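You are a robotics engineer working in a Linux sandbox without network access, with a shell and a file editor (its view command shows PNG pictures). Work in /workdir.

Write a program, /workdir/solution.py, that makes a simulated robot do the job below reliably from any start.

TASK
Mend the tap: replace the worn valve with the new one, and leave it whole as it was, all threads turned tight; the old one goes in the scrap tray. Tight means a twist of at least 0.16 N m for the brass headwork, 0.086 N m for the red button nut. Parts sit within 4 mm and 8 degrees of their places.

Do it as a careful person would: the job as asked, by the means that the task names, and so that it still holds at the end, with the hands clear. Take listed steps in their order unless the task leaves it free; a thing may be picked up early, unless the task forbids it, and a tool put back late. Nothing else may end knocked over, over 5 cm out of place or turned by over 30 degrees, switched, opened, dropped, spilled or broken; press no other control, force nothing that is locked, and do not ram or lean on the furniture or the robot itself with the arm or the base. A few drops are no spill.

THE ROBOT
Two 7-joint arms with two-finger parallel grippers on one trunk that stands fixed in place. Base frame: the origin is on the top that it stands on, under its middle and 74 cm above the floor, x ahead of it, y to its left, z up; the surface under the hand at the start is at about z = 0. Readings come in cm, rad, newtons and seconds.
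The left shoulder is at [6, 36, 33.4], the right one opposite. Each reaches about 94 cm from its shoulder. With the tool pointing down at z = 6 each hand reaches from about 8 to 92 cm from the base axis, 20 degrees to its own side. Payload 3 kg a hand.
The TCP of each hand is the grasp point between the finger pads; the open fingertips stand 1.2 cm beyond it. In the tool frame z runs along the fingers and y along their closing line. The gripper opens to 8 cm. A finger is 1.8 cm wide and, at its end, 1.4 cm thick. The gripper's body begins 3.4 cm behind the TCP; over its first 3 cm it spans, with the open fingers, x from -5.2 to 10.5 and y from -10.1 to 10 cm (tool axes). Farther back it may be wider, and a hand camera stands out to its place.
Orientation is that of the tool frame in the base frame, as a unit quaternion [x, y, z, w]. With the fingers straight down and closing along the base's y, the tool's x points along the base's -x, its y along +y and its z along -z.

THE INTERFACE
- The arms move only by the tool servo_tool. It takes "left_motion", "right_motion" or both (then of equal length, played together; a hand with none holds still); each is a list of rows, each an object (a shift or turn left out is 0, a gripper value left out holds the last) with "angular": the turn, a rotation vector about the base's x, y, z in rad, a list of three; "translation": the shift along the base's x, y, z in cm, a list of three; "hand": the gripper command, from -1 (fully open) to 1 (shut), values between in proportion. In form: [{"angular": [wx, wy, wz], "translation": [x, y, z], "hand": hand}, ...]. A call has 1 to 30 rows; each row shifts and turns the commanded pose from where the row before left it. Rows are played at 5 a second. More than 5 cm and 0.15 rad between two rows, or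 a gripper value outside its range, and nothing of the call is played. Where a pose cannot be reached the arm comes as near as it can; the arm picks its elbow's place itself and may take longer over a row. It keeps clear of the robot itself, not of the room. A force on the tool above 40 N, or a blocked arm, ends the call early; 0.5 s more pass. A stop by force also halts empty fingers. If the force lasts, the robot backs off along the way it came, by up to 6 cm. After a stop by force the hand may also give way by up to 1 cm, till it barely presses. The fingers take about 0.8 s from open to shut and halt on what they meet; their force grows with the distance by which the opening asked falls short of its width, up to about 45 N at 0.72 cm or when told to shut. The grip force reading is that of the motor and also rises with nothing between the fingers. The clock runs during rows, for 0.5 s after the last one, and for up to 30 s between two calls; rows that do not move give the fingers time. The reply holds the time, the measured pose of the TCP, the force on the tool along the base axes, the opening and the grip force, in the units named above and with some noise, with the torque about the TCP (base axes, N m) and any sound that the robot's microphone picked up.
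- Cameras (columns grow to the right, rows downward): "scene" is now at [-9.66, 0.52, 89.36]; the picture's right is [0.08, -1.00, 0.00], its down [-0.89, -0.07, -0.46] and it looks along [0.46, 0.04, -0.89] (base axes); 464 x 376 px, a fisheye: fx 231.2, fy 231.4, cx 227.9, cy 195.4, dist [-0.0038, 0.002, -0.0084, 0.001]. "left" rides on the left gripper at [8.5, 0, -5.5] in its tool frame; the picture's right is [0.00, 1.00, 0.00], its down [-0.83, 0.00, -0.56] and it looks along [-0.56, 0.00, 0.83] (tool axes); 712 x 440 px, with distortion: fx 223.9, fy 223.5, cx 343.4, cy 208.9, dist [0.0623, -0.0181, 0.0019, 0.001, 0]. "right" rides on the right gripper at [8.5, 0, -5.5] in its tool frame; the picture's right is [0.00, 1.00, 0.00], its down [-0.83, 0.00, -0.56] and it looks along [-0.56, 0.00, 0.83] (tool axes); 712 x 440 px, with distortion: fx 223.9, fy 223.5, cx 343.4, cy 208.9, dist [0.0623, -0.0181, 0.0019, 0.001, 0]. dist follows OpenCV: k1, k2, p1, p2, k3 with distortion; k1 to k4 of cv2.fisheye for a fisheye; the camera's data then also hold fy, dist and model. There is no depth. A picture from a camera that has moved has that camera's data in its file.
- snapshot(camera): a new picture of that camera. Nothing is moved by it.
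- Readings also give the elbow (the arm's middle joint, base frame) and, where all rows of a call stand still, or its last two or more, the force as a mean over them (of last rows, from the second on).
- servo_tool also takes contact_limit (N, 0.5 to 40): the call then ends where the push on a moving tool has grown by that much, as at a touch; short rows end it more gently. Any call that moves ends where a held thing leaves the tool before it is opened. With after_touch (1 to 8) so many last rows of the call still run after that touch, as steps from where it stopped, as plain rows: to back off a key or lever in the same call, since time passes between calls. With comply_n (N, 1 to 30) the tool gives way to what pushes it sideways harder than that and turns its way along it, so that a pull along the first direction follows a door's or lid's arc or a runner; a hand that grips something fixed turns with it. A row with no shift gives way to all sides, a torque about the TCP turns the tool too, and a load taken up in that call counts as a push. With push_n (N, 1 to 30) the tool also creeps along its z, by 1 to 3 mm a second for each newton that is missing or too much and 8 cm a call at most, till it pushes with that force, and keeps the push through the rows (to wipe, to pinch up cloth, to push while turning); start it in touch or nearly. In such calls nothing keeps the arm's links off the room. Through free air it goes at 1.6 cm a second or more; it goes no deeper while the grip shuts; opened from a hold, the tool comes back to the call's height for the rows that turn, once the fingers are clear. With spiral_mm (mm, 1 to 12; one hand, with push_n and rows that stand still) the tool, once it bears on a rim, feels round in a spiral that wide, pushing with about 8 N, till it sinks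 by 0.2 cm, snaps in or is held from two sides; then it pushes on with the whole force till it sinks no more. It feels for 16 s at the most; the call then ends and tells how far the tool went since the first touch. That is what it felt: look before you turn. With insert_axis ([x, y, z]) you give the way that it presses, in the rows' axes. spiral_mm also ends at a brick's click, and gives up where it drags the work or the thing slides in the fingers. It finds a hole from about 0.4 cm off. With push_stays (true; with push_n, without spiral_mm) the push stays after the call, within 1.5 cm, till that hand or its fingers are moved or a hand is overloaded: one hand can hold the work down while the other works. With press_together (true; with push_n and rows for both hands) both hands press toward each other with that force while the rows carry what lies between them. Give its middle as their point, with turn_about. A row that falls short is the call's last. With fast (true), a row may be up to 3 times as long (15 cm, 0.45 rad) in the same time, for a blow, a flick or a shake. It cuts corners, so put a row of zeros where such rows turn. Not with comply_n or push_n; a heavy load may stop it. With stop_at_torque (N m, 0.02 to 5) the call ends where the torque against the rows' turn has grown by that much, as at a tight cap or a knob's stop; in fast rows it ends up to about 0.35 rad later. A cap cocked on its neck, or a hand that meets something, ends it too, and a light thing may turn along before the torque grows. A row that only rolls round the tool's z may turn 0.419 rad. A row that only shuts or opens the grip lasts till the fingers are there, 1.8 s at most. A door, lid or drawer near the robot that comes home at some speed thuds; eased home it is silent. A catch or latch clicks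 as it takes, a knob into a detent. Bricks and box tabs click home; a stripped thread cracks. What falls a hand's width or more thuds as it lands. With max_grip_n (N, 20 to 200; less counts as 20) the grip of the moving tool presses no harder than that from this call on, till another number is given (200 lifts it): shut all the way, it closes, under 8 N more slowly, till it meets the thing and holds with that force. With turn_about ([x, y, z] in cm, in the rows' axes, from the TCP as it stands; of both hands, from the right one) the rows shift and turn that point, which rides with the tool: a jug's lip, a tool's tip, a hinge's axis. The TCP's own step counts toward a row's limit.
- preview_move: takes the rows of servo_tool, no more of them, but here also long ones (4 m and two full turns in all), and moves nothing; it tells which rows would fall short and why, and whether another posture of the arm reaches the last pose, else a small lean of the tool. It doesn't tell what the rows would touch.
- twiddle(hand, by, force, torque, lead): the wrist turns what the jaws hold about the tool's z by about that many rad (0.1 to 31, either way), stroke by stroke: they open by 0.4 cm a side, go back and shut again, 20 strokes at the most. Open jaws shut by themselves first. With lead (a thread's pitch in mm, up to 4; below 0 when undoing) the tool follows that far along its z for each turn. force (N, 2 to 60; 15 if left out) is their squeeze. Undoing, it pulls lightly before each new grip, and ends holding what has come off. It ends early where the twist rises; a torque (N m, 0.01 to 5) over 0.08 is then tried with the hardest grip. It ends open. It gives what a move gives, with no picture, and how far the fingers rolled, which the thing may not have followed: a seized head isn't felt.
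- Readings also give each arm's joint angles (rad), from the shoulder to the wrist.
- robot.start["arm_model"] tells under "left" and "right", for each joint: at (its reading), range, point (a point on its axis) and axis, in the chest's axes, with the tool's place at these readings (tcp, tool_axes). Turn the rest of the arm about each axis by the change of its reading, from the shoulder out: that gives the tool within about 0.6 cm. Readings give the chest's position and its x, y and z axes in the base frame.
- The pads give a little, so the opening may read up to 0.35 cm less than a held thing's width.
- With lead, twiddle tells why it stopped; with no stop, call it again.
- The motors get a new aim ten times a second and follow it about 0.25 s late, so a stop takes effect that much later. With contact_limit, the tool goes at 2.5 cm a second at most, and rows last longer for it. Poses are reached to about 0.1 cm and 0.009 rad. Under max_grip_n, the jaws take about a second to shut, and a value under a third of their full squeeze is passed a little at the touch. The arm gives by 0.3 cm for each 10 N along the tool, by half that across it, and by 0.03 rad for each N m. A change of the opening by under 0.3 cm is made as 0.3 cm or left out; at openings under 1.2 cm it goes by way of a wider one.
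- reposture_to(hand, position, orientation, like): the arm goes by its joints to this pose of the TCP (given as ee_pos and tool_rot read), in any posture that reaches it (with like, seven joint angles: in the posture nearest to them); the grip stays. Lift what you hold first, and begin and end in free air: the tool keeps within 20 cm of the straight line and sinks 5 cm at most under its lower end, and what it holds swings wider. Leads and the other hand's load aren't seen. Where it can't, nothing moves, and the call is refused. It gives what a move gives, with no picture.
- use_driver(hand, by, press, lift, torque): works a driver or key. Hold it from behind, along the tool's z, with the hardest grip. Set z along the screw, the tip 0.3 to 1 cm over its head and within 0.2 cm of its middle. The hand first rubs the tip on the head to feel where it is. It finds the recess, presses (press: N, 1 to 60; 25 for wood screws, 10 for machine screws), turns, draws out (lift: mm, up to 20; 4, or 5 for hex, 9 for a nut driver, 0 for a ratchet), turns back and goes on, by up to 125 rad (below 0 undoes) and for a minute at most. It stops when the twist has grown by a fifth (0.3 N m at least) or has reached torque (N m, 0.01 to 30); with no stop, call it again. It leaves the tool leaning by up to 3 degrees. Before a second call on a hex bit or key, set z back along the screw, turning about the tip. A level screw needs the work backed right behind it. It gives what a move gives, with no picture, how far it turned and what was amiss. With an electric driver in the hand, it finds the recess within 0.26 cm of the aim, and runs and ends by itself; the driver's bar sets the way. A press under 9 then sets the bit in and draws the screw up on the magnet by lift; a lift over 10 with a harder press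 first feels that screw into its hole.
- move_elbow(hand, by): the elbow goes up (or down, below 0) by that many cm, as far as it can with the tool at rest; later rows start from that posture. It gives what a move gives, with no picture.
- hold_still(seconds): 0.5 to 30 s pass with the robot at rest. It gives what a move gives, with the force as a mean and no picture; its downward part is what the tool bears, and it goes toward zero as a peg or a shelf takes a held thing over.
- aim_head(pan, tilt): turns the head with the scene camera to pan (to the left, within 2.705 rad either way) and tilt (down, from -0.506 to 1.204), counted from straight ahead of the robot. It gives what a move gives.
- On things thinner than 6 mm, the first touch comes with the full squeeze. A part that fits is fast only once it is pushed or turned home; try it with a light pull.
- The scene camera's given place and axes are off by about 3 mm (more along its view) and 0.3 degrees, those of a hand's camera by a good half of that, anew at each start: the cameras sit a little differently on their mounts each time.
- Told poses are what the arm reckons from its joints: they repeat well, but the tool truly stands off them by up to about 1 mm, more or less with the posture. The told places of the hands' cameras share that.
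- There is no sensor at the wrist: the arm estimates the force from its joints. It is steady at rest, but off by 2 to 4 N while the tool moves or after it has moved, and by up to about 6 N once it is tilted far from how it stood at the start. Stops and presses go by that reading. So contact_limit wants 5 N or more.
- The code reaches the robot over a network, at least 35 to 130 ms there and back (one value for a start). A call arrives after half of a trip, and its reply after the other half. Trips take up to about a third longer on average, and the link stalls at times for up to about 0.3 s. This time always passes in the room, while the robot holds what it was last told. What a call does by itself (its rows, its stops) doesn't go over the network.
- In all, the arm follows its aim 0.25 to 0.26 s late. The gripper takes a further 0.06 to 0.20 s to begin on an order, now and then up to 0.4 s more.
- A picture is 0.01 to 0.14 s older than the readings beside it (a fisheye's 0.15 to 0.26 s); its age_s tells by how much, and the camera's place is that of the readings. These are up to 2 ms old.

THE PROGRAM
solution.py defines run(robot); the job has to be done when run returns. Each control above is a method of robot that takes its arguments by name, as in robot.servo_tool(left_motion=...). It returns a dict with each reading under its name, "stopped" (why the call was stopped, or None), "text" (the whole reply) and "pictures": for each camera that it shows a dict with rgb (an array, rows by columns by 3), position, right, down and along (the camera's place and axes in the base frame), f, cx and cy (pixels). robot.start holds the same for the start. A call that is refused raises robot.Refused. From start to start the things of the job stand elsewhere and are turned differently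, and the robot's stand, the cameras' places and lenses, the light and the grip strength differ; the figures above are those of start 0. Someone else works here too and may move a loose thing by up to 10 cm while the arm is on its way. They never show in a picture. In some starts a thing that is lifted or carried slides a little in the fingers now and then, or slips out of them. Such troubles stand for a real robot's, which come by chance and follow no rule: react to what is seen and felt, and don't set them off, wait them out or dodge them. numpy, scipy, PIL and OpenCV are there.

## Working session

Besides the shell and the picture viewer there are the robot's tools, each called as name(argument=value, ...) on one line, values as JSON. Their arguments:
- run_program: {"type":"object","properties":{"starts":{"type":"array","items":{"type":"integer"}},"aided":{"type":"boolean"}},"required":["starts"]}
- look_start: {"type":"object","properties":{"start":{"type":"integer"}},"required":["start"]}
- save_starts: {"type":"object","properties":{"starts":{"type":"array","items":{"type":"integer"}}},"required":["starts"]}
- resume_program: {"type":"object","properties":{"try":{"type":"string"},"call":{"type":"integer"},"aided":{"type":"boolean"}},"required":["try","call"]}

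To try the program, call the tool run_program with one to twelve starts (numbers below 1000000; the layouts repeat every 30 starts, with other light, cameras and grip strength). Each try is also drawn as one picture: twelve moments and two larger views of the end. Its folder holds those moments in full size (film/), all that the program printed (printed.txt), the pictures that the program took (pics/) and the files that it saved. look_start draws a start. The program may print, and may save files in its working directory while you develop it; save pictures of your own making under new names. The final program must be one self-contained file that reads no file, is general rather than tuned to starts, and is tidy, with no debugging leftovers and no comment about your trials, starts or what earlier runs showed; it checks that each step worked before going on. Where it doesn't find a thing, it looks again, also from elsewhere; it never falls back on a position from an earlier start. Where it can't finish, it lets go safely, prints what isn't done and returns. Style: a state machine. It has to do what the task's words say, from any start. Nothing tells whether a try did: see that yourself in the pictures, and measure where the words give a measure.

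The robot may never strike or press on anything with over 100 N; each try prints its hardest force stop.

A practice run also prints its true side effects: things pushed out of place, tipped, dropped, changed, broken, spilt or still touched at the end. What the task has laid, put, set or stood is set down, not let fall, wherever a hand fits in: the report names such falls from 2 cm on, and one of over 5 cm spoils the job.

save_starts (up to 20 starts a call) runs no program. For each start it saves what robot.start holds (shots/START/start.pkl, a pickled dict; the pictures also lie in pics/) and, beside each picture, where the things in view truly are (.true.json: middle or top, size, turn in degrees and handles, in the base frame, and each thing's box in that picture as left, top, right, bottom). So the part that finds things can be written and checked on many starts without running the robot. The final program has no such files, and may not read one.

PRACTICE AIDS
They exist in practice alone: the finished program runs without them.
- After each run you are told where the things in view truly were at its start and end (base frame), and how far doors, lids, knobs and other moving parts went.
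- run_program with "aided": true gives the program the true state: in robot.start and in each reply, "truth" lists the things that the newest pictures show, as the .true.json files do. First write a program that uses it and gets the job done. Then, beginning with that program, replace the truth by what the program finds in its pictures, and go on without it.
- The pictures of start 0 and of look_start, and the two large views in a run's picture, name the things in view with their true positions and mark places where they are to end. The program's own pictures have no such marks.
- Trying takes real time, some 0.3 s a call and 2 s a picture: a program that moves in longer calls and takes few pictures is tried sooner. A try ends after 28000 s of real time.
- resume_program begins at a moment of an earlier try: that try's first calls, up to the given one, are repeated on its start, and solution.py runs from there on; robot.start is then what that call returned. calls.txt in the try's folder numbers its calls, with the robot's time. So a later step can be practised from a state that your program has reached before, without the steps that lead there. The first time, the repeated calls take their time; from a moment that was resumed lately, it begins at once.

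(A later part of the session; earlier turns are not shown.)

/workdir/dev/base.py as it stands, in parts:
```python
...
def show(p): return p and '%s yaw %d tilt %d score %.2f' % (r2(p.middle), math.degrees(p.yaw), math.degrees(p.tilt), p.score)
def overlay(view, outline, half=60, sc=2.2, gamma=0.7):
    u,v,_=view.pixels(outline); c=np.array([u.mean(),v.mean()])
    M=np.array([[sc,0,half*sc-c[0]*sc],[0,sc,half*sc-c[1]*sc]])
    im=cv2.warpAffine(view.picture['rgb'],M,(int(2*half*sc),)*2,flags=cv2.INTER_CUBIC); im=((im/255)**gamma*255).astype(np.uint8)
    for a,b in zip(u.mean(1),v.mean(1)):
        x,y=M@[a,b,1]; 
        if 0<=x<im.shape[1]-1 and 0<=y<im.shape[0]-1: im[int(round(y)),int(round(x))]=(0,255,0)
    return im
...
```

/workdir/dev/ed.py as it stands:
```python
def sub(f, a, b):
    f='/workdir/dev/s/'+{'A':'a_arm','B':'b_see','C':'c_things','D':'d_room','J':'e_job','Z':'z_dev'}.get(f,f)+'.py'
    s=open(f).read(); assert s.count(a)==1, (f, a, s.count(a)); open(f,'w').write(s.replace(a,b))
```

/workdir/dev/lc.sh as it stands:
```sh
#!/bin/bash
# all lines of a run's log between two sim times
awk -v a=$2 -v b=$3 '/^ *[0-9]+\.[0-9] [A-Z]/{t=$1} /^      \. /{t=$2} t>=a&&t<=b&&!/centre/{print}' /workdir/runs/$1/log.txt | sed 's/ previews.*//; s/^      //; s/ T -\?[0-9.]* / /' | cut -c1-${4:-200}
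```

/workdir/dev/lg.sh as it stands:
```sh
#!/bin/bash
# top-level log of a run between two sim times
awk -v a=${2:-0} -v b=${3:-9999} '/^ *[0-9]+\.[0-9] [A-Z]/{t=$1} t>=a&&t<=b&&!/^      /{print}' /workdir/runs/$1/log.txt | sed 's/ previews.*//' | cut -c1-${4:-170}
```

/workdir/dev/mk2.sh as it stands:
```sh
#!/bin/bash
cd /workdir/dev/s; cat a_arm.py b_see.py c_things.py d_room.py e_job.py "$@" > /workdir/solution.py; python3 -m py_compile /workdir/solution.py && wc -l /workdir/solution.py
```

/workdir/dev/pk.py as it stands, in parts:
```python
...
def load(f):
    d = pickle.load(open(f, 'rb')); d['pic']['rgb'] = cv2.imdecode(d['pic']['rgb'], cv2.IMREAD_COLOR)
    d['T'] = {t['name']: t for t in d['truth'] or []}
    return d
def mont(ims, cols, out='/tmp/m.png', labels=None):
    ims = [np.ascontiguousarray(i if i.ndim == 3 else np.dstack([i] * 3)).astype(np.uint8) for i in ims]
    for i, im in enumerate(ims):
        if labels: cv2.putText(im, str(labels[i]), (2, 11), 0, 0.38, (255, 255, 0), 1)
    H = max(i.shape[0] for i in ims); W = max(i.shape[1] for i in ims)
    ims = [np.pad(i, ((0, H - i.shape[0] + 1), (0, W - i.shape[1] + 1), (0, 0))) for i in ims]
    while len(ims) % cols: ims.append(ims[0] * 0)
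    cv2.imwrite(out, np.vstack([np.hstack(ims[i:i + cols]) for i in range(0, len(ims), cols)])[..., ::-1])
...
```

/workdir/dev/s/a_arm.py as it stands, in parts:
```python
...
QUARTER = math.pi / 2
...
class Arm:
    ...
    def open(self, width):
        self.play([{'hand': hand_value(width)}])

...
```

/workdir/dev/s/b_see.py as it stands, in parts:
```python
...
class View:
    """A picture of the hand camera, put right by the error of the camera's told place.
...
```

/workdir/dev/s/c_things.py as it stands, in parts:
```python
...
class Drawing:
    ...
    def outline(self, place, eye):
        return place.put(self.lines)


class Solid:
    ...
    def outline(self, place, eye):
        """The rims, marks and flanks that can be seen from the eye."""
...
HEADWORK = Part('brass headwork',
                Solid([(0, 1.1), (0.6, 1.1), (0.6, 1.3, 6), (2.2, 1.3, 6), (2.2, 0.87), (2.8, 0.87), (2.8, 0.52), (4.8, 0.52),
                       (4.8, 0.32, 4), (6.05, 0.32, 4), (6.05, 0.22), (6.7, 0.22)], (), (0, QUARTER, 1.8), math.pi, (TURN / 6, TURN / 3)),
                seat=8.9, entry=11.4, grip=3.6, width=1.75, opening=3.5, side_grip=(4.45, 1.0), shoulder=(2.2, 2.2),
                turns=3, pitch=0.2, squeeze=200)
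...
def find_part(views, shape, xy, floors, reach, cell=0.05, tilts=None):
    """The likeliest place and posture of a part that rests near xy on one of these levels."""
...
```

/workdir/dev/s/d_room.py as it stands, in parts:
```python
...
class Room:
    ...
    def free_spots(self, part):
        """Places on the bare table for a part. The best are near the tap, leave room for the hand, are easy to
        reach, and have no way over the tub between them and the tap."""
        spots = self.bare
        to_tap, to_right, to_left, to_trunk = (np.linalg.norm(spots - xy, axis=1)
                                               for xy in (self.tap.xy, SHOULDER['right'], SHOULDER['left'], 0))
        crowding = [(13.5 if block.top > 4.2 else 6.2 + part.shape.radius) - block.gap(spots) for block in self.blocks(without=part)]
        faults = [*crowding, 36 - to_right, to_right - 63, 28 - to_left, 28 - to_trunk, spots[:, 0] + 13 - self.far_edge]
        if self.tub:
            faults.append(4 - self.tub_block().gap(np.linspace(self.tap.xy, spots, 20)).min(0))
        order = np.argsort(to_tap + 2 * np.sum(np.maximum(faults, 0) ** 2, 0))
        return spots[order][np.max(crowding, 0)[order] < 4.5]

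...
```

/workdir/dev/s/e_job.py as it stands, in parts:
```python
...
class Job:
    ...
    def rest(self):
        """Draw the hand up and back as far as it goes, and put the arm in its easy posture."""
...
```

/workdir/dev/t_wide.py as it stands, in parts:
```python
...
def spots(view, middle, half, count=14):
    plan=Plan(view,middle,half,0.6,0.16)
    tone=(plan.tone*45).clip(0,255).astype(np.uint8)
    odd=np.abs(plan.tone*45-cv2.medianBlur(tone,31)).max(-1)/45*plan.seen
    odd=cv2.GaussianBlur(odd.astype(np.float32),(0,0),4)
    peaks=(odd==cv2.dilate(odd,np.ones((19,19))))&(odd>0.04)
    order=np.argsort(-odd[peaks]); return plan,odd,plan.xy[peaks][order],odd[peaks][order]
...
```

View /tmp/m.png

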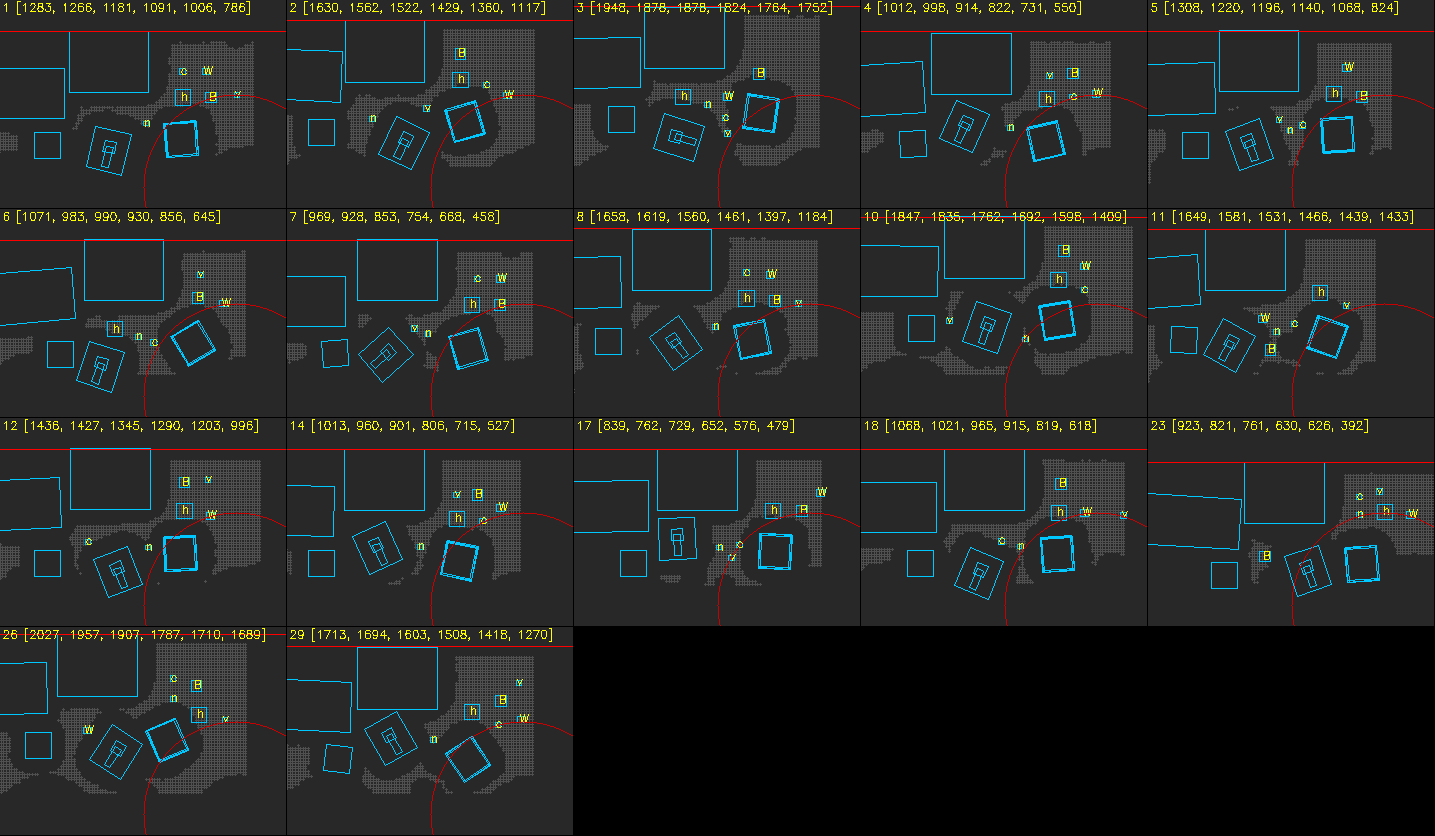

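```bash
cd /workdir; cat > /tmp/e.py <<'E'
exec(open('/workdir/dev/ed.py').read())
sub('D','''        faults = [*crowding, 36 - to_right, to_right - 63, 28 - to_left, 28 - to_trunk, spots[:, 0] + 13 - self.far_edge]
''','''        faults = [*crowding, 36 - to_right, to_right - 63, 28 - to_left, 28 - to_trunk,
                  spots[:, 0] + 13 - self.far_edge, self.right_edge + 10 - spots[:, 1]]
''')
E
python3 /tmp/e.py; cat > /tmp/t6.py <<'E'
exec(open('/workdir/dev/base.py').read())
print('rest',[round(HEADWORK.shape.rest(t),2) for t in HEADWORK.shape.tilts])
ims=[];labs=[]
for run in ('031_start31','031_start42','030_start31','030_start47'):
    n=0
    for f in sorted(glob.glob(R+run+'/*find_headwork.pk')):
        d=load(f); t=d['T'].get('brass headwork')
        if not t or t['tilt']<50: continue
        v=View(d['pic'],d['error']); c=np.array(t['centre'])
        if np.linalg.norm(v.origin-c)>19 or (c-v.origin)@v.axes[:,2]<0.85*np.linalg.norm(c-v.origin): continue
        n+=1
        if n>3: break
        res=[find_part([v],HEADWORK.shape,c[:2]+[0.3,-1.9],[0.0],3.0,tilts=[t_]) for t_ in (0.0,QUARTER,1.8)]
        print(run,f[-22:-17],c,t['tilt'],[show(r) for r in res[1:]], 'up %.2f'%res[0].score)
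        b=max(res,key=lambda p:p.score); ims.append(overlay(v,HEADWORK.shape.outline(b,v.origin),half=65,sc=1.8)); labs.append('%s t%d %.2f'%(run[-2:],math.degrees(b.tilt),b.score))
mont(ims,5,labels=labs)
E
python3 /tmp/t6.py
```

```text
rest [3.35, 1.3, 1.0]
031_start31 1/028 [34.1 -7.5  1. ] 103 ['[33.98, -7.77, 1.3] yaw 96 tilt 90 score 0.30', '[34.05, -7.4, 1.0] yaw 97 tilt 103 score 0.49'] up 0.28
031_start31 1/045 [34.1 -7.5  1. ] 103 ['[34.02, -11.1, 1.3] yaw 10 tilt 90 score 0.21', '[34.07, -7.44, 1.0] yaw 97 tilt 103 score 0.48'] up 0.29
031_start42 2/046 [ 42.8 -15.8   1.3] 90 ['[42.97, -15.79, 1.3] yaw 271 tilt 90 score 0.37', '[42.88, -15.97, 1.0] yaw 266 tilt 103 score 0.33'] up 0.15
031_start42 2/051 [ 42.8 -15.8   1.3] 90 ['[42.77, -15.76, 1.3] yaw 268 tilt 90 score 0.53', '[42.79, -15.68, 1.0] yaw 267 tilt 103 score 0.42'] up 0.15
031_start42 2/052 [ 42.8 -15.8   1.3] 90 ['[42.7, -15.82, 1.3] yaw 268 tilt 90 score 0.43', '[42.85, -16.01, 1.0] yaw 275 tilt 103 score 0.28'] up -0.03
030_start31 1/028 [40.1 -8.   1.3] 90 ['[40.09, -7.97, 1.3] yaw 333 tilt 90 score 0.51', '[39.86, -7.77, 1.0] yaw 333 tilt 103 score 0.35'] up 0.20
030_start31 1/029 [40.1 -8.   1.3] 90 ['[40.01, -7.9, 1.3] yaw -26 tilt 90 score 0.49', '[40.04, -8.01, 1.0] yaw 326 tilt 103 score 0.32'] up 0.21
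030_start31 1/030 [40.1 -8.   1.3] 90 ['[40.1, -8.1, 1.3] yaw 332 tilt 90 score 0.48', '[39.87, -7.98, 1.0] yaw 337 tilt 103 score 0.32'] up 0.14
030_start47 7/038 [ 36.1 -21.6   1.3] 90 ['[36.17, -21.56, 1.3] yaw 268 tilt 90 score 0.55', '[36.04, -21.65, 1.0] yaw 262 tilt 103 score 0.31'] up 0.14
030_start47 7/042 [ 36.1 -21.6   1.3] 90 ['[36.12, -21.58, 1.3] yaw 266 tilt 90 score 0.43', '[36.49, -20.69, 1.0] yaw 2 tilt 103 score 0.27'] up 0.07
030_start47 7/043 [ 36.1 -21.6   1.3] 90 ['[36.06, -21.54, 1.3] yaw 267 tilt 90 score 0.55', '[36.07, -21.64, 1.0] yaw 271 tilt 103 score 0.33'] up 0.18
```

View /tmp/m.png

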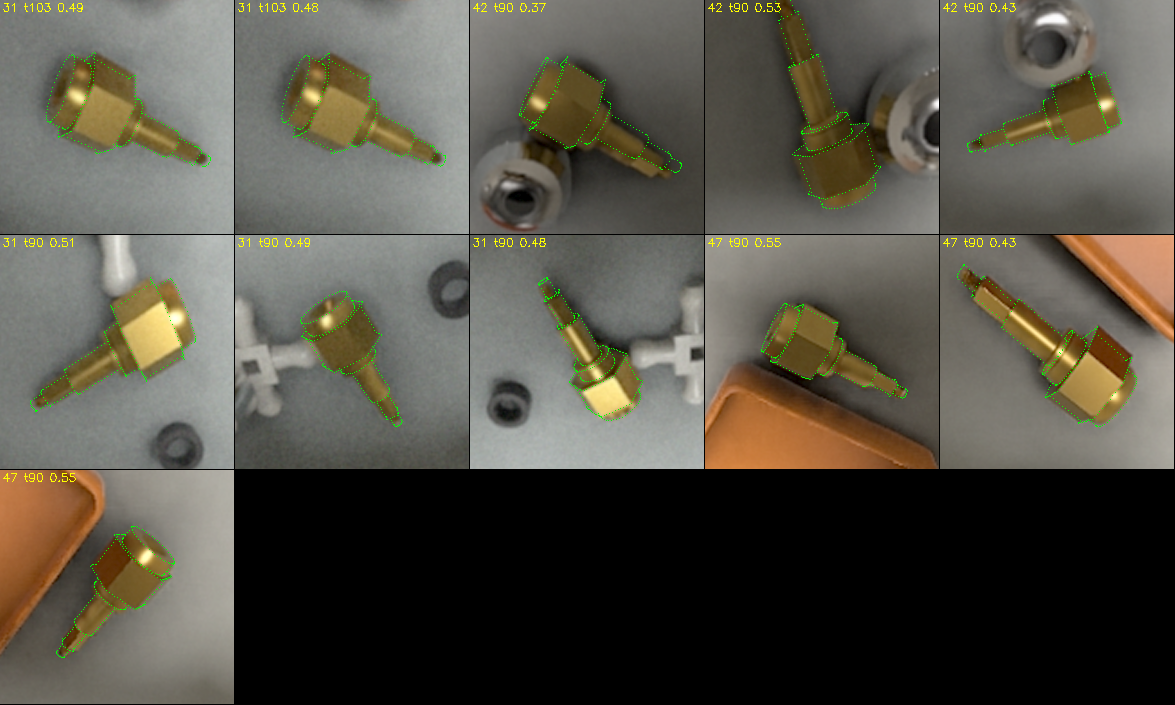

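```bash
cd /workdir; dev/mk2.sh z_dev.py; python3 -m pyflakes solution.py 2>/dev/null | head
```

```text
1526 /workdir/solution.py
```

run_program(starts=[9,13,15,16,19,20,21,22,24,25,27], aided=true)

```text
start 9: the program ran to its end; ended at 852 s after 706 calls; force stops 1, the hardest at 40 N; side effects: none; picture: runs/032_start9/film.png
truly, at the start (base frame, cm): pillar tap middle [20.2, 15.2, 4.8], turned -172.0 degrees; new valve middle [22.0, 37.0, 2.6], turned -90.0 degrees; bell cover middle [20.4, 13.7, 11.0], turned -172.0 degrees; cross handle middle [20.4, 13.7, 14.4], turned -172.0 degrees; scrap top [27.5, -17.7, 0.4], turned -79.0 degrees; tap leaflet middle [44.2, 51.3, 13.3], turned -92.0 degrees; orange t-shirt middle [54.3, 13.9, 3.6], its own corners (two of the hem, then the upper outer ends) [[46.4, 13.5, 0.5], [53.6, 14.3, 0.5], [59.2, 4.1, 0.5], [48.8, 21.6, 0.5]], the middle of its top edge [62.7, 11.6, 0.9], 21% lying open; white washing tub middle [54.0, 13.0, 4.5], turned -90.0 degrees; spares board middle [22.0, 37.0, 0.5], turned -90.0 degrees
truly, at the end (base frame, cm): pillar tap middle [20.2, 15.2, 4.8], turned -172.0 degrees; new valve middle [20.4, 13.7, 9.8], turned 29.0 degrees; bell cover middle [20.4, 13.8, 11.0], turned -167.0 degrees; cross handle middle [20.4, 13.7, 14.4], turned 96.0 degrees; worn valve middle [28.9, -17.1, 2.1], turned -172.0 degrees; scrap top [27.5, -17.7, 0.4], turned -79.0 degrees; scrap tray middle [27.5, -17.7, 1.3], turned -79.0 degrees; tap leaflet middle [44.2, 51.3, 13.3], turned -92.0 degrees
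The tap is mended and the worn valve is in the scrap tray.

start 13: the program ran to its end; ended at 25 s after 16 calls; force stops 0; side effects: none; picture: runs/032_start13/film.png
truly, at the start (base frame, cm): pillar tap middle [19.9, 17.8, 4.8], turned -66.0 degrees; new valve middle [27.0, 37.0, 2.6], turned -90.0 degrees; bell cover middle [21.2, 18.4, 11.0], turned -66.0 degrees; black spindle collar middle [21.2, 18.4, 13.1], turned -66.0 degrees; cross handle middle [21.2, 18.4, 14.4], turned -66.0 degrees; red button nut middle [21.2, 18.4, 15.6], turned -66.0 degrees; scrap top [28.2, -14.9, 0.4], turned -109.0 degrees; tap leaflet middle [48.9, 52.7, 13.3], turned -85.0 degrees; orange t-shirt middle [59.3, 13.9, 3.6], its own corners (two of the hem, then the upper outer ends) [[51.4, 13.5, 0.5], [58.6, 14.3, 0.5], [64.2, 4.1, 0.5], [53.8, 21.6, 0.5]], the middle of its top edge [67.7, 11.6, 0.9], 21% lying open; white washing tub middle [59.0, 13.0, 4.5], turned -90.0 degrees; spares board middle [27.0, 37.0, 0.5], turned -90.0 degrees
truly, at the end (base frame, cm): pillar tap middle [19.9, 17.8, 4.8], turned -66.0 degrees; new valve middle [27.0, 37.0, 2.6], turned -90.0 degrees; bell cover middle [21.2, 18.4, 11.0], turned -66.0 degrees; black spindle collar middle [21.2, 18.4, 13.1], turned -66.0 degrees; cross handle middle [21.2, 18.4, 14.4], turned -66.0 degrees; red button nut middle [21.2, 18.4, 15.6], turned -66.0 degrees; scrap top [28.2, -14.9, 0.4], turned -109.0 degrees; spares board middle [27.0, 37.0, 0.5], turned -90.0 degrees; tap leaflet middle [48.9, 52.7, 13.3], turned -85.0 degrees; scrap tray middle [28.2, -14.9, 1.3], turned -109.0 degrees; orange t-shirt middle [59.3, 13.9, 3.6], its own corners (two of the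 hem, then the upper outer ends) [[51.4, 13.5, 0.5], [58.6, 14.3, 0.5], [64.2, 4.1, 0.5], [53.8, 21.6, 0.5]], the middle of its top edge [67.7, 11.6, 0.9], 21% lying open; white washing tub middle [59.0, 13.0, 4.5], turned -90.0 degrees
red button nut: the hand cannot get there
Not done: the worn valve is not in the scrap tray, the new valve is not fitted, the brass headwork is not fitted, the bell cover is not fitted, the spindle collar is not fitted, the cross handle is not fitted, the red button nut is not fitted

start 15: the program ran to its end; ended at 826 s after 549 calls; force stops 1, the hardest at 40 N; side effects: none; picture: runs/032_start15/film.png
truly, at the start (base frame, cm): pillar tap middle [22.4, 13.6, 4.8], turned -131.0 degrees; new valve middle [32.0, 37.0, 2.6], turned -90.0 degrees; bell cover middle [23.5, 12.6, 11.0], turned -131.0 degrees; cross handle middle [23.5, 12.6, 14.4], turned -131.0 degrees; scrap top [34.3, -15.4, 0.4], turned -117.0 degrees; tap leaflet middle [53.8, 53.3, 13.3], turned -91.0 degrees; scrap tray middle [34.3, -15.4, 1.3], turned -117.0 degrees; orange t-shirt middle [64.3, 13.9, 3.6], its own corners (two of the hem, then the upper outer ends) [[56.4, 13.5, 0.5], [63.6, 14.3, 0.5], [69.2, 4.1, 0.5], [58.8, 21.6, 0.5]], the middle of its top edge [72.7, 11.6, 0.9], 21% lying open; white washing tub middle [64.0, 13.0, 4.5], turned -90.0 degrees; spares board middle [32.0, 37.0, 0.5], turned -90.0 degrees
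truly, at the end (base frame, cm): pillar tap middle [22.4, 13.6, 4.8], turned -131.0 degrees; new valve middle [23.5, 12.6, 9.8], turned -90.0 degrees; bell cover middle [23.5, 12.7, 11.0], turned -160.0 degrees; black spindle collar middle [23.5, 12.7, 13.1], turned -133.0 degrees; cross handle middle [23.5, 12.7, 14.4], turned -131.0 degrees; red button nut middle [23.5, 12.6, 15.6], turned 73.0 degrees; worn valve middle [35.9, -14.6, 2.1], turned -162.0 degrees; scrap top [34.3, -15.4, 0.4], turned -117.0 degrees; scrap tray middle [34.3, -15.4, 1.3], turned -117.0 degrees; tap leaflet middle [53.8, 53.3, 13.3], turned -91.0 degrees
brass headwork: stopped in row 4 (right hand): the held thing left the tool; the commanded pose is now the measured one
bell cover: it is not between the fingers
bell cover: looking for it
The tap is mended and the worn valve is in the scrap tray.

start 16: the program ran to its end; ended at 843 s after 712 calls; force stops 0; side effects: none; picture: runs/032_start16/film.png
truly, at the start (base frame, cm): pillar tap middle [17.2, 7.3, 4.8], turned -74.0 degrees; bell cover middle [18.7, 7.7, 11.0], turned -74.0 degrees; cross handle middle [18.7, 7.7, 14.4], turned -74.0 degrees; scrap top [23.1, -24.5, 0.4], turned -100.0 degrees; tap leaflet middle [42.5, 43.6, 13.3], turned -90.0 degrees; orange t-shirt middle [54.3, 3.9, 3.6], its own corners (two of the hem, then the upper outer ends) [[46.4, 3.5, 0.5], [53.6, 4.3, 0.5], [59.2, -5.9, 0.5], [48.8, 11.6, 0.5]], the middle of its top edge [62.7, 1.6, 0.9], 21% lying open; white washing tub middle [54.0, 3.0, 4.5], turned -90.0 degrees
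truly, at the end (base frame, cm): pillar tap middle [17.2, 7.2, 4.8], turned -75.0 degrees; bell cover middle [18.7, 7.6, 11.0], turned -76.0 degrees; cross handle middle [18.7, 7.6, 14.4], turned -75.0 degrees; worn valve middle [25.5, -23.1, 2.1], turned -163.0 degrees; scrap top [23.1, -24.5, 0.4], turned -100.0 degrees; tap leaflet middle [42.5, 43.6, 13.3], turned -90.0 degrees; scrap tray middle [23.1, -24.5, 1.3], turned -100.0 degrees; orange t-shirt middle [54.3, 3.9, 3.6], its own corners (two of the hem, then the upper outer ends) [[46.4, 3.5, 0.5], [53.6, 4.3, 0.5], [59.2, -5.9, 0.5], [48.8, 11.6, 0.5]], the middle of its top edge [62.7, 1.6, 0.9], 21% lying open; white washing tub middle [54.0, 3.0, 4.5], turned -90.0 degrees
The tap is mended and the worn valve is in the scrap tray.

start 19: the program ran to its end; ended at 796 s after 502 calls; force stops 0; side effects: none; picture: runs/032_start19/film.png
truly, at the start (base frame, cm): pillar tap middle [20.4, 2.8, 4.8], turned -48.0 degrees; bell cover middle [21.5, 3.8, 11.0], turned -48.0 degrees; cross handle middle [21.5, 3.8, 14.4], turned -48.0 degrees; scrap top [30.0, -21.4, 0.4], turned -113.0 degrees; orange t-shirt middle [59.3, 8.9, 3.6], its own corners (two of the hem, then the upper outer ends) [[51.4, 8.5, 0.5], [58.6, 9.3, 0.5], [64.2, -0.9, 0.5], [53.8, 16.6, 0.5]], the middle of its top edge [67.7, 6.6, 0.9], 21% lying open; scrap tray middle [30.0, -21.4, 1.3], turned -113.0 degrees; white washing tub middle [59.0, 8.0, 4.5], turned -90.0 degrees; tap leaflet middle [47.5, 46.1, 13.3], turned -90.0 degrees
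truly, at the end (base frame, cm): pillar tap middle [20.4, 2.8, 4.8], turned -48.0 degrees; bell cover middle [21.5, 3.9, 11.0], turned -78.0 degrees; cross handle middle [21.5, 3.7, 14.4], turned -49.0 degrees; worn valve middle [31.7, -20.8, 2.1], turned -49.0 degrees; scrap top [30.0, -21.4, 0.4], turned -113.0 degrees; scrap tray middle [30.0, -21.4, 1.3], turned -113.0 degrees; tap leaflet middle [47.5, 46.1, 13.3], turned -90.0 degrees
The tap is mended and the worn valve is in the scrap tray.

start 20: the program ran to its end; ended at 1017 s after 671 calls; force stops 1, the hardest at 40 N; side effects: none; picture: runs/032_start20/film.png
truly, at the start (base frame, cm): pillar tap middle [22.7, 12.1, 4.8], turned -126.0 degrees; bell cover middle [23.9, 11.2, 11.0], turned -126.0 degrees; cross handle middle [23.9, 11.2, 14.4], turned -126.0 degrees; scrap top [25.1, -17.0, 0.4], turned -85.0 degrees; tap leaflet middle [43.3, 53.4, 13.3], turned -88.0 degrees; orange t-shirt middle [54.3, 13.9, 3.6], its own corners (two of the hem, then the upper outer ends) [[46.4, 13.5, 0.5], [53.6, 14.3, 0.5], [59.2, 4.1, 0.5], [48.8, 21.6, 0.5]], the middle of its top edge [62.7, 11.6, 0.9], 21% lying open; white washing tub middle [54.0, 13.0, 4.5], turned -90.0 degrees
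truly, at the end (base frame, cm): pillar tap middle [22.7, 12.1, 4.8], turned -126.0 degrees; bell cover middle [24.0, 11.2, 11.0], turned -149.0 degrees; black spindle collar middle [23.9, 11.3, 13.1], turned -105.0 degrees; cross handle middle [23.9, 11.2, 14.4], turned -128.0 degrees; red button nut middle [23.9, 11.2, 15.6], turned -39.0 degrees; worn valve middle [26.3, -16.1, 2.1], turned -126.0 degrees; scrap top [25.1, -17.0, 0.4], turned -85.0 degrees; tap leaflet middle [43.3, 53.4, 13.3], turned -88.0 degrees; scrap tray middle [25.1, -17.0, 1.3], turned -85.0 degrees
new valve: looking for it
new valve: stopped in row 10 (right hand): the force on the tool changed by as much as was asked; the commanded pose now lies on the row's line, as far along as the tool got
new valve: the hand cannot get there
new valve: stopped in row 3 (right hand): the held thing left the tool; the commanded pose is now the measured one
new valve: looking for it
The tap is mended and the worn valve is in the scrap tray.

start 21: the program ran to its end; ended at 837 s after 577 calls; force stops 1, the hardest at 40 N; side effects: none; picture: runs/032_start21/film.png
truly, at the start (base frame, cm): pillar tap middle [22.7, 7.3, 4.8], turned -128.0 degrees; bell cover middle [23.9, 6.4, 11.0], turned -128.0 degrees; cross handle middle [23.9, 6.4, 14.4], turned -128.0 degrees; scrap top [31.1, -16.5, 0.4], turned -95.0 degrees; tap leaflet middle [47.0, 52.0, 13.3], turned -90.0 degrees; orange t-shirt middle [59.3, 13.9, 3.6], its own corners (two of the hem, then the upper outer ends) [[51.4, 13.5, 0.5], [58.6, 14.3, 0.5], [64.2, 4.1, 0.5], [53.8, 21.6, 0.5]], the middle of its top edge [67.7, 11.6, 0.9], 21% lying open; scrap tray middle [31.1, -16.5, 1.3], turned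 -95.0 degrees; white washing tub middle [59.0, 13.0, 4.5], turned -90.0 degrees
truly, at the end (base frame, cm): pillar tap middle [22.7, 7.3, 4.8], turned -128.0 degrees; bell cover middle [23.9, 6.4, 11.0], turned -158.0 degrees; black spindle collar middle [23.9, 6.4, 13.1], turned -125.0 degrees; cross handle middle [23.9, 6.4, 14.4], turned -128.0 degrees; red button nut middle [23.9, 6.4, 15.6], turned -138.0 degrees; worn valve middle [32.6, -15.7, 2.1], turned -158.0 degrees; scrap top [31.1, -16.5, 0.4], turned -95.0 degrees; scrap tray middle [31.1, -16.5, 1.3], turned -95.0 degrees; tap leaflet middle [47.0, 52.0, 13.3], turned -90.0 degrees
red button nut: looking for it
The tap is mended and the worn valve is in the scrap tray.

start 22: the program ran to its end; ended at 835 s after 597 calls; force stops 0; side effects: none; picture: runs/032_start22/film.png
truly, at the start (base frame, cm): pillar tap middle [21.8, 10.9, 4.8], turned -61.0 degrees; bell cover middle [23.1, 11.6, 11.0], turned -61.0 degrees; cross handle middle [23.1, 11.6, 14.4], turned -61.0 degrees; scrap top [26.4, -11.9, 0.4], turned -75.0 degrees; tap leaflet middle [44.3, 58.3, 13.3], turned -87.0 degrees; orange t-shirt middle [54.3, 18.9, 3.6], its own corners (two of the hem, then the upper outer ends) [[46.4, 18.5, 0.5], [53.6, 19.3, 0.5], [59.2, 9.1, 0.5], [48.8, 26.6, 0.5]], the middle of its top edge [62.7, 16.6, 0.9], 21% lying open; white washing tub middle [54.0, 18.0, 4.5], turned -90.0 degrees
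truly, at the end (base frame, cm): pillar tap middle [21.8, 10.9, 4.8], turned -61.0 degrees; bell cover middle [23.1, 11.7, 11.0], turned -94.0 degrees; cross handle middle [23.1, 11.6, 14.4], turned -62.0 degrees; worn valve middle [27.6, -10.9, 2.1], turned -61.0 degrees; scrap top [26.4, -11.9, 0.4], turned -75.0 degrees; scrap tray middle [26.4, -11.9, 1.3], turned -75.0 degrees; tap leaflet middle [44.3, 58.3, 13.3], turned -87.0 degrees
The tap is mended and the worn valve is in the scrap tray.

start 24: the program ran to its end; ended at 816 s after 499 calls; force stops 0; side effects: none; picture: runs/032_start24/film.png
truly, at the start (base frame, cm): pillar tap middle [31.7, 6.6, 4.8], turned -46.0 degrees; bell cover middle [32.8, 7.7, 11.0], turned -46.0 degrees; cross handle middle [32.8, 7.7, 14.4], turned -46.0 degrees; scrap top [29.1, -21.6, 0.4], turned -97.0 degrees; tap leaflet middle [47.9, 48.2, 13.3], turned -89.0 degrees; orange t-shirt middle [59.3, 8.9, 3.6], its own corners (two of the hem, then the upper outer ends) [[51.4, 8.5, 0.5], [58.6, 9.3, 0.5], [64.2, -0.9, 0.5], [53.8, 16.6, 0.5]], the middle of its top edge [67.7, 6.6, 0.9], 21% lying open; white washing tub middle [59.0, 8.0, 4.5], turned -90.0 degrees; spares board middle [27.0, 32.3, 0.5], turned -89.0 degrees; scrap tray middle [29.1, -21.6, 1.3], turned -97.0 degrees
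truly, at the end (base frame, cm): pillar tap middle [31.7, 6.6, 4.8], turned -46.0 degrees; bell cover middle [32.8, 7.6, 11.0], turned -52.0 degrees; black spindle collar middle [32.8, 7.7, 13.1], turned -44.0 degrees; cross handle middle [32.8, 7.6, 14.4], turned -55.0 degrees; red button nut middle [32.8, 7.7, 15.6], turned 134.0 degrees; worn valve middle [30.5, -20.9, 2.1], turned -106.0 degrees; scrap top [29.1, -21.6, 0.4], turned -97.0 degrees; scrap tray middle [29.1, -21.6, 1.3], turned -97.0 degrees; tap leaflet middle [47.9, 48.2, 13.3], turned -89.0 degrees
The tap is mended and the worn valve is in the scrap tray.

start 25: the program ran to its end; ended at 794 s after 494 calls; force stops 1, the hardest at 40 N; side effects: none; picture: runs/032_start25/film.png
truly, at the start (base frame, cm): pillar tap middle [17.9, 5.2, 4.8], turned -120.0 degrees; bell cover middle [19.2, 4.5, 11.0], turned -120.0 degrees; cross handle middle [19.2, 4.5, 14.4], turned -120.0 degrees; scrap top [28.4, -25.1, 0.4], turned -77.0 degrees; tap leaflet middle [48.2, 44.1, 13.3], turned -89.0 degrees; orange t-shirt middle [59.3, 3.9, 3.6], its own corners (two of the hem, then the upper outer ends) [[51.4, 3.5, 0.5], [58.6, 4.3, 0.5], [64.2, -5.9, 0.5], [53.8, 11.6, 0.5]], the middle of its top edge [67.7, 1.6, 0.9], 21% lying open; white washing tub middle [59.0, 3.0, 4.5], turned -90.0 degrees
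truly, at the end (base frame, cm): pillar tap middle [17.9, 5.2, 4.8], turned -120.0 degrees; bell cover middle [19.3, 4.5, 11.0], turned -148.0 degrees; cross handle middle [19.2, 4.4, 14.4], turned -122.0 degrees; worn valve middle [29.9, -24.5, 2.1], turned 180.0 degrees; scrap top [28.4, -25.1, 0.4], turned -77.0 degrees; scrap tray middle [28.4, -25.1, 1.3], turned -77.0 degrees; tap leaflet middle [48.2, 44.1, 13.3], turned -89.0 degrees; orange t-shirt middle [59.3, 3.9, 3.6], its own corners (two of the hem, then the upper outer ends) [[51.4, 3.5, 0.5], [58.6, 4.3, 0.5], [64.2, -5.9, 0.5], [53.8, 11.6, 0.5]], the middle of its top edge [67.7, 1.6, 0.9], 21% lying open; white washing tub middle [59.0, 3.0, 4.5], turned -90.0 degrees
The tap is mended and the worn valve is in the scrap tray.

start 27: the program ran to its end; ended at 839 s after 620 calls; force stops 0; side effects: none; picture: runs/032_start27/film.png
truly, at the start (base frame, cm): pillar tap middle [29.0, 9.0, 4.8], turned -53.0 degrees; bell cover middle [30.2, 9.9, 11.0], turned -53.0 degrees; cross handle middle [30.2, 9.9, 14.4], turned -53.0 degrees; scrap top [28.7, -12.0, 0.4], turned -65.0 degrees; tap leaflet middle [49.3, 58.9, 13.3], turned -88.0 degrees; orange t-shirt middle [59.3, 18.9, 3.6], its own corners (two of the hem, then the upper outer ends) [[51.4, 18.5, 0.5], [58.6, 19.3, 0.5], [64.2, 9.1, 0.5], [53.8, 26.6, 0.5]], the middle of its top edge [67.7, 16.6, 0.9], 21% lying open; white washing tub middle [59.0, 18.0, 4.5], turned -90.0 degrees; scrap tray middle [28.7, -12.0, 1.3], turned -65.0 degrees
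truly, at the end (base frame, cm): pillar tap middle [29.0, 9.0, 4.8], turned -53.0 degrees; bell cover middle [30.3, 9.9, 11.0], turned -52.0 degrees; black spindle collar middle [30.1, 10.0, 13.1], turned -53.0 degrees; cross handle middle [30.2, 9.9, 14.4], turned -54.0 degrees; red button nut middle [30.2, 9.9, 15.6], turned 47.0 degrees; worn valve middle [29.9, -11.2, 2.1], turned -54.0 degrees; scrap top [28.7, -12.0, 0.4], turned -65.0 degrees; scrap tray middle [28.7, -12.0, 1.3], turned -65.0 degrees; tap leaflet middle [49.3, 58.9, 13.3], turned -88.0 degrees
cross handle: it is not between the fingers
cross handle: looking for it
The tap is mended and the worn valve is in the scrap tray.
```

```bash
cd /workdir; dev/lc.sh 032_start13 10 30 200 | tail -14; echo; dev/lg.sh 032_start24 0 9999 | grep "see_on_tap\|contact"; echo; dev/lg.sh 032_start20 330 720 170 | grep -v "feel foot"
```

```text
locate BOARD [26.61, 37.1, 0.9] yaw 89 tilt 0 score 0.56
locate TUB [58.1, 12.35, 9.0] yaw 0 tilt 0 score 0.48
locate TUB [58.2, 12.45, 9.0] yaw 0 tilt 0 score 0.50
locate LEAFLET [39.2, 51.81, 0.0] yaw 4 tilt 0 score 0.46
locate LEAFLET [39.2, 51.76, 0.0] yaw 4 tilt 0 score 0.46
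  10.7 AIM red button nut
.   19.8 servo 5   [26.09, 18.26, 20.99] F [-0.5, 0.1, 0.7] w 8.02 q [1.1, 0.2, 0.1, 2.1, -0.1, 0.8, 1.3] 
.   21.4 servo 4   [26.06, 18.4, 20.97] F [0.3, 0.1, 0.2] w 8.02 q [0.9, 0.3, 0.3, 2.1, -0.1, 0.8, -0.3] 
.   22.4 servo 2   [21.1, 18.3, 19.53] F [1.2, -0.3, 0.4] w 8.02 q [0.9, 0.2, 0.4, 2.2, -0.1, 0.8, -0.2] 
.   23.9 servo 4   [21.08, 18.35, 19.54] F [-0.2, -1.4, 0.3] w 8.02 q [0.7, 0.3, 0.6, 2.2, -0.2, 0.8, -1.7] 
.   24.9 servo 2   [18.37, 18.32, 20.36] F [0.2, 0.4, 0.0] w 8.02 q [0.8, 0.2, 0.6, 2.2, -0.2, 0.8, -1.7] 
   TROUBLE in aim : the hand cannot get there
  24.9 GIVE_UP red button nut
END 24.9 troubles {'red button nut': 0}

   see_on_tap [32.62, 7.65, 14.35] yaw 44 tilt 0 score 0.45 | true [32.7, 7.6, 14.4] yaw -45.0 tilt 0
   contact [32.8, 7.7, 12.8] yaw -53.0 tilt 0 wanted 45 axis [32.74, 7.65]
   see_on_tap [32.76, 7.63, 12.25] yaw 124 tilt 0 score 0.56 | true [32.8, 7.7, 12.3] yaw -56.0 tilt 0
   see_on_tap [32.75, 7.67, 12.25] yaw 125 tilt 0 score 0.55 | true [32.8, 7.7, 12.3] yaw -56.0 tilt 0
   contact [32.8, 7.7, 16.1] yaw 111.0 tilt 0 wanted 45 axis [32.74, 7.65]

 332.8 SET_DOWN worn valve
   first_in_reach [25.95, -15.45, 3.3] yaw 2.36 lean 0.00
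   first_in_reach [26.31, -16.05, 3.3] yaw 2.36 lean 0.00
 353.5 FIND worn valve
   first_in_reach [22.03, -11.85, 10.05] yaw 2.36 lean 0.00
   examine [26.3, -16.1] -> [26.32, -16.07, 2.05] yaw 0 tilt 0 score 0.77 | true [26.3, -16.1, 2.1] yaw -126.0 tilt 0
 362.0 FIND new valve
   first_in_reach [27.71, 35.19, 9.65] yaw 0.80 lean 0.00
   first_in_reach [23.31, 31.1, 9.65] yaw 3.54 lean 0.00
   TROUBLE in first_in_reach : the hand cannot get there
   examine [23.5, 30.9] -> None | true [23.3, 30.4, 1.9] yaw -23.0 tilt 33
   first_in_reach [28.42, 34.25, 9.65] yaw 0.60 lean 0.00
   examine [23.5, 30.9] -> [23.3, 31.09, 1.65] yaw -3 tilt 0 score 0.51 | true [23.3, 30.4, 1.9] yaw -23.0 tilt 33
 400.9 PICK new valve
   first_in_reach [23.3, 31.09, 2.9] yaw 0.59 lean 0.00
   TROUBLE in pick : stopped in row 10 (right hand): the force on the tool changed by as much as was asked; the commanded pose now lies on the row's line, as far along as
 407.8 RECOVER new valve
 420.4 FIND new valve
   first_in_reach [28.32, 34.39, 9.65] yaw 0.58 lean 0.00
   first_in_reach [23.23, 31.1, 9.65] yaw 3.33 lean 0.00
   TROUBLE in first_in_reach : the hand cannot get there
   examine [23.3, 31.1] -> [23.23, 31.11, 1.65] yaw 0 tilt 0 score 0.38 | true [23.2, 30.5, 1.9] yaw -23.0 tilt 32
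 440.2 FETCH new valve
   first_in_reach [23.23, 31.11, 2.23] yaw 3.40 lean 0.00
   TROUBLE in fetch : the hand cannot get there
 446.3 RECOVER new valve
 454.4 FIND new valve
   first_in_reach [28.01, 34.73, 9.65] yaw 0.65 lean 0.00
   first_in_reach [23.24, 31.12, 9.65] yaw 3.01 lean 0.00
   TROUBLE in first_in_reach : the hand cannot get there
   examine [23.2, 31.1] -> [23.23, 31.13, 1.65] yaw -4 tilt 0 score 0.38 | true [23.2, 30.5, 1.9] yaw -23.0 tilt 32
 480.3 FETCH new valve
   first_in_reach [23.23, 31.13, 2.35] yaw 2.09 lean 0.15
 495.8 SET_DOWN new valve
   first_in_reach [41.0, -38.72, 1.44] yaw 2.09 lean 0.15
 521.1 FIND new valve
   first_in_reach [37.99, -33.53, 9.65] yaw 2.10 lean 0.00
   examine [41.0, -38.7] -> [41.08, -38.85, 1.65] yaw 3 tilt 0 score 0.60 | true [41.1, -38.8, 1.7] yaw -15.0 tilt 0
 524.6 PICK new valve
   first_in_reach [41.08, -38.85, 2.9] yaw 2.16 lean 0.00
 539.6 FIT new valve
   first_in_reach [23.93, 11.24, 11.0] yaw 0.59 lean 0.00
   TROUBLE in fit : stopped in row 3 (right hand): the held thing left the tool; the commanded pose is now the measured one
 542.7 RECOVER new valve
 549.3 FIND new valve
   first_in_reach [42.9, -26.45, 9.65] yaw 0.58 lean 0.00
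   first_in_reach [40.36, -27.45, 9.65] yaw -0.99 lean 0.00
   first_in_reach [40.36, -27.45, 9.65] yaw 2.15 lean 0.00
   examine [37.9, -29.8] -> None | true [39.6, -34.8, 1.7] yaw -12.0 tilt 0
   first_in_reach [44.4, -31.37, 9.65] yaw 0.60 lean 0.00
   examine [39.4, -34.8] -> [39.54, -34.85, 1.65] yaw 10 tilt 0 score 0.74 | true [39.6, -34.8, 1.7] yaw -12.0 tilt 0
 578.5 PICK new valve
   first_in_reach [39.54, -34.85, 2.9] yaw 0.59 lean 0.00
 594.6 FIT new valve
   first_in_reach [23.93, 11.24, 11.0] yaw 2.16 lean 0.00
 607.0 CHECK new valve
 618.6 FIND brass headwork
   first_in_reach [47.65, -21.74, 11.35] yaw 2.16 lean 0.00
   examine [51.0, -26.7] -> [51.0, -26.66, 3.35] yaw 0 tilt 0 score 0.55 | true [51.0, -26.6, 3.3] yaw -179.0 tilt 0
 621.7 PICK brass headwork
   first_in_reach [51.0, -26.66, 3.6] yaw 2.16 lean 0.00
 642.8 FIT brass headwork
   first_in_reach [23.93, 11.24, 12.94] yaw 3.10 lean 0.00
   contact [23.9, 11.2, 12.8] yaw -37.0 tilt 0 wanted 54 axis [23.93, 11.24]
 654.0 SCREW brass headwork
 695.7 TIGHTEN_HEADWORK brass headwork
   first_in_reach [26.34, 16.74, 16.25] yaw 1.16 lean 0.00
   see_on_tap [23.92, 11.16, 12.25] yaw 142 tilt 0 score 0.57 | true [23.9, 11.2, 12.3] yaw -37.0 tilt 0
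   first_in_reach [26.34, 16.74, 16.25] yaw 1.16 lean 0.00
   see_on_tap [23.88, 11.16, 12.25] yaw 142 tilt 0 score 0.60 | true [23.9, 11.2, 12.3] yaw -37.0 tilt 0
```

```bash
cd /workdir; for s in 9 15 16 19 20 21 22 24 25 27; do echo -n "$s: "; dev/lg.sh 032_start$s 0 9999 200 | awk '/FIND brass/{f=1} f&&/examine/{e=$0} /contact/&&f{sub(/.*\] yaw/,"yaw",e2); print e; print "      " $0; f=0}' | sed 's/examine \[[^]]*\] -> //'; done; python3 - <<'E'
import pickle,glob
for f in sorted(glob.glob('/workdir/runs/032_start20/*.pk'))[:12]:
    d=pickle.load(open(f,'rb')); t={t['name']:t for t in d['truth'] or []}
    w=t.get('new valve'); b=t.get('spares board')
    if w: print(f[-22:],w['centre'],w.get('tilt'),b and b['centre'])
E
```

```text
9:    [43.33, -34.37, 3.35] yaw 129 tilt 0 score 0.58 | true [43.4, -34.3, 3.3] yaw 130.0 tilt 0
         contact [20.4, 13.7, 12.8] yaw -83.0 tilt 0 wanted 8 axis [20.38, 13.7]
15:    [25.76, -3.24, 3.35] yaw 67 tilt 0 score 0.65 | true [25.7, -3.2, 3.3] yaw -112.0 tilt 0
         contact [23.5, 12.6, 12.8] yaw 51.0 tilt 0 wanted 49 axis [23.55, 12.65]
16:    [30.61, -12.42, 3.35] yaw 50 tilt 0 score 0.54 | true [30.7, -12.4, 3.3] yaw -130.0 tilt 0
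         contact [18.7, 7.6, 12.8] yaw -71.0 tilt 0 wanted 15 axis [18.66, 7.66]
19:    [42.34, -30.18, 3.35] yaw 48 tilt 0 score 0.57 | true [42.4, -30.1, 3.3] yaw -133.0 tilt 0
         contact [21.5, 3.8, 12.8] yaw 42.0 tilt 0 wanted 42 axis [21.49, 3.77]
20:    [51.0, -26.66, 3.35] yaw 0 tilt 0 score 0.55 | true [51.0, -26.6, 3.3] yaw -179.0 tilt 0
         contact [23.9, 11.2, 12.8] yaw -37.0 tilt 0 wanted 54 axis [23.93, 11.24]
21:    [28.86, 21.47, 3.35] yaw 58 tilt 0 score 0.50 | true [28.8, 21.4, 3.3] yaw -121.0 tilt 0
         contact [23.9, 6.4, 12.8] yaw -36.0 tilt 0 wanted 52 axis [23.95, 6.43]
22:    [49.05, -21.49, 3.35] yaw 48 tilt 0 score 0.57 | true [49.1, -21.5, 3.3] yaw -132.0 tilt 0
         contact [23.1, 11.6, 12.8] yaw -59.0 tilt 0 wanted 29 axis [23.07, 11.59]
24:    [24.73, 19.57, 3.35] yaw 170 tilt 0 score 0.61 | true [24.8, 19.5, 3.3] yaw -10.0 tilt 0
         contact [32.8, 7.7, 12.8] yaw -53.0 tilt 0 wanted 45 axis [32.74, 7.65]
25:    [34.31, 2.29, 3.35] yaw 32 tilt 0 score 0.59 | true [34.3, 2.4, 3.3] yaw -148.0 tilt 0
         contact [19.2, 4.4, 12.8] yaw -29.0 tilt 0 wanted 60 axis [19.24, 4.4]
27:    [41.08, -27.86, 3.35] yaw 40 tilt 0 score 0.57 | true [41.1, -27.9, 3.3] yaw -139.0 tilt 0
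         contact [30.2, 9.9, 12.8] yaw -53.0 tilt 0 wanted 37 axis [30.2, 10.03]
rt20/001_survey_nut.pk [23.3, 30.4, 1.9] 33 None
rt20/002_survey_nut.pk [23.3, 30.4, 1.9] 33 None
rt20/003_survey_nut.pk [23.3, 30.4, 1.9] 33 [22.0, 37.0, 0.5]
start20/004_aim_nut.pk [23.3, 30.4, 1.9] 33 [22.0, 37.0, 0.5]
start20/005_aim_nut.pk [23.3, 30.4, 1.9] 33 [22.0, 37.0, 0.5]
start20/006_aim_nut.pk [23.3, 30.4, 1.9] 33 [22.0, 37.0, 0.5]
start20/007_aim_nut.pk [23.3, 30.4, 1.9] 33 [22.0, 37.0, 0.5]
t20/008_take_handle.pk [23.3, 30.4, 1.9] 33 [22.0, 37.0, 0.5]
/009_set_down_valve.pk [23.3, 30.4, 1.9] 33 None
rt20/011_find_valve.pk [23.3, 30.4, 1.9] 33 [22.0, 37.0, 0.5]
rt20/012_find_valve.pk [23.3, 30.4, 1.9] 33 [22.0, 37.0, 0.5]
```

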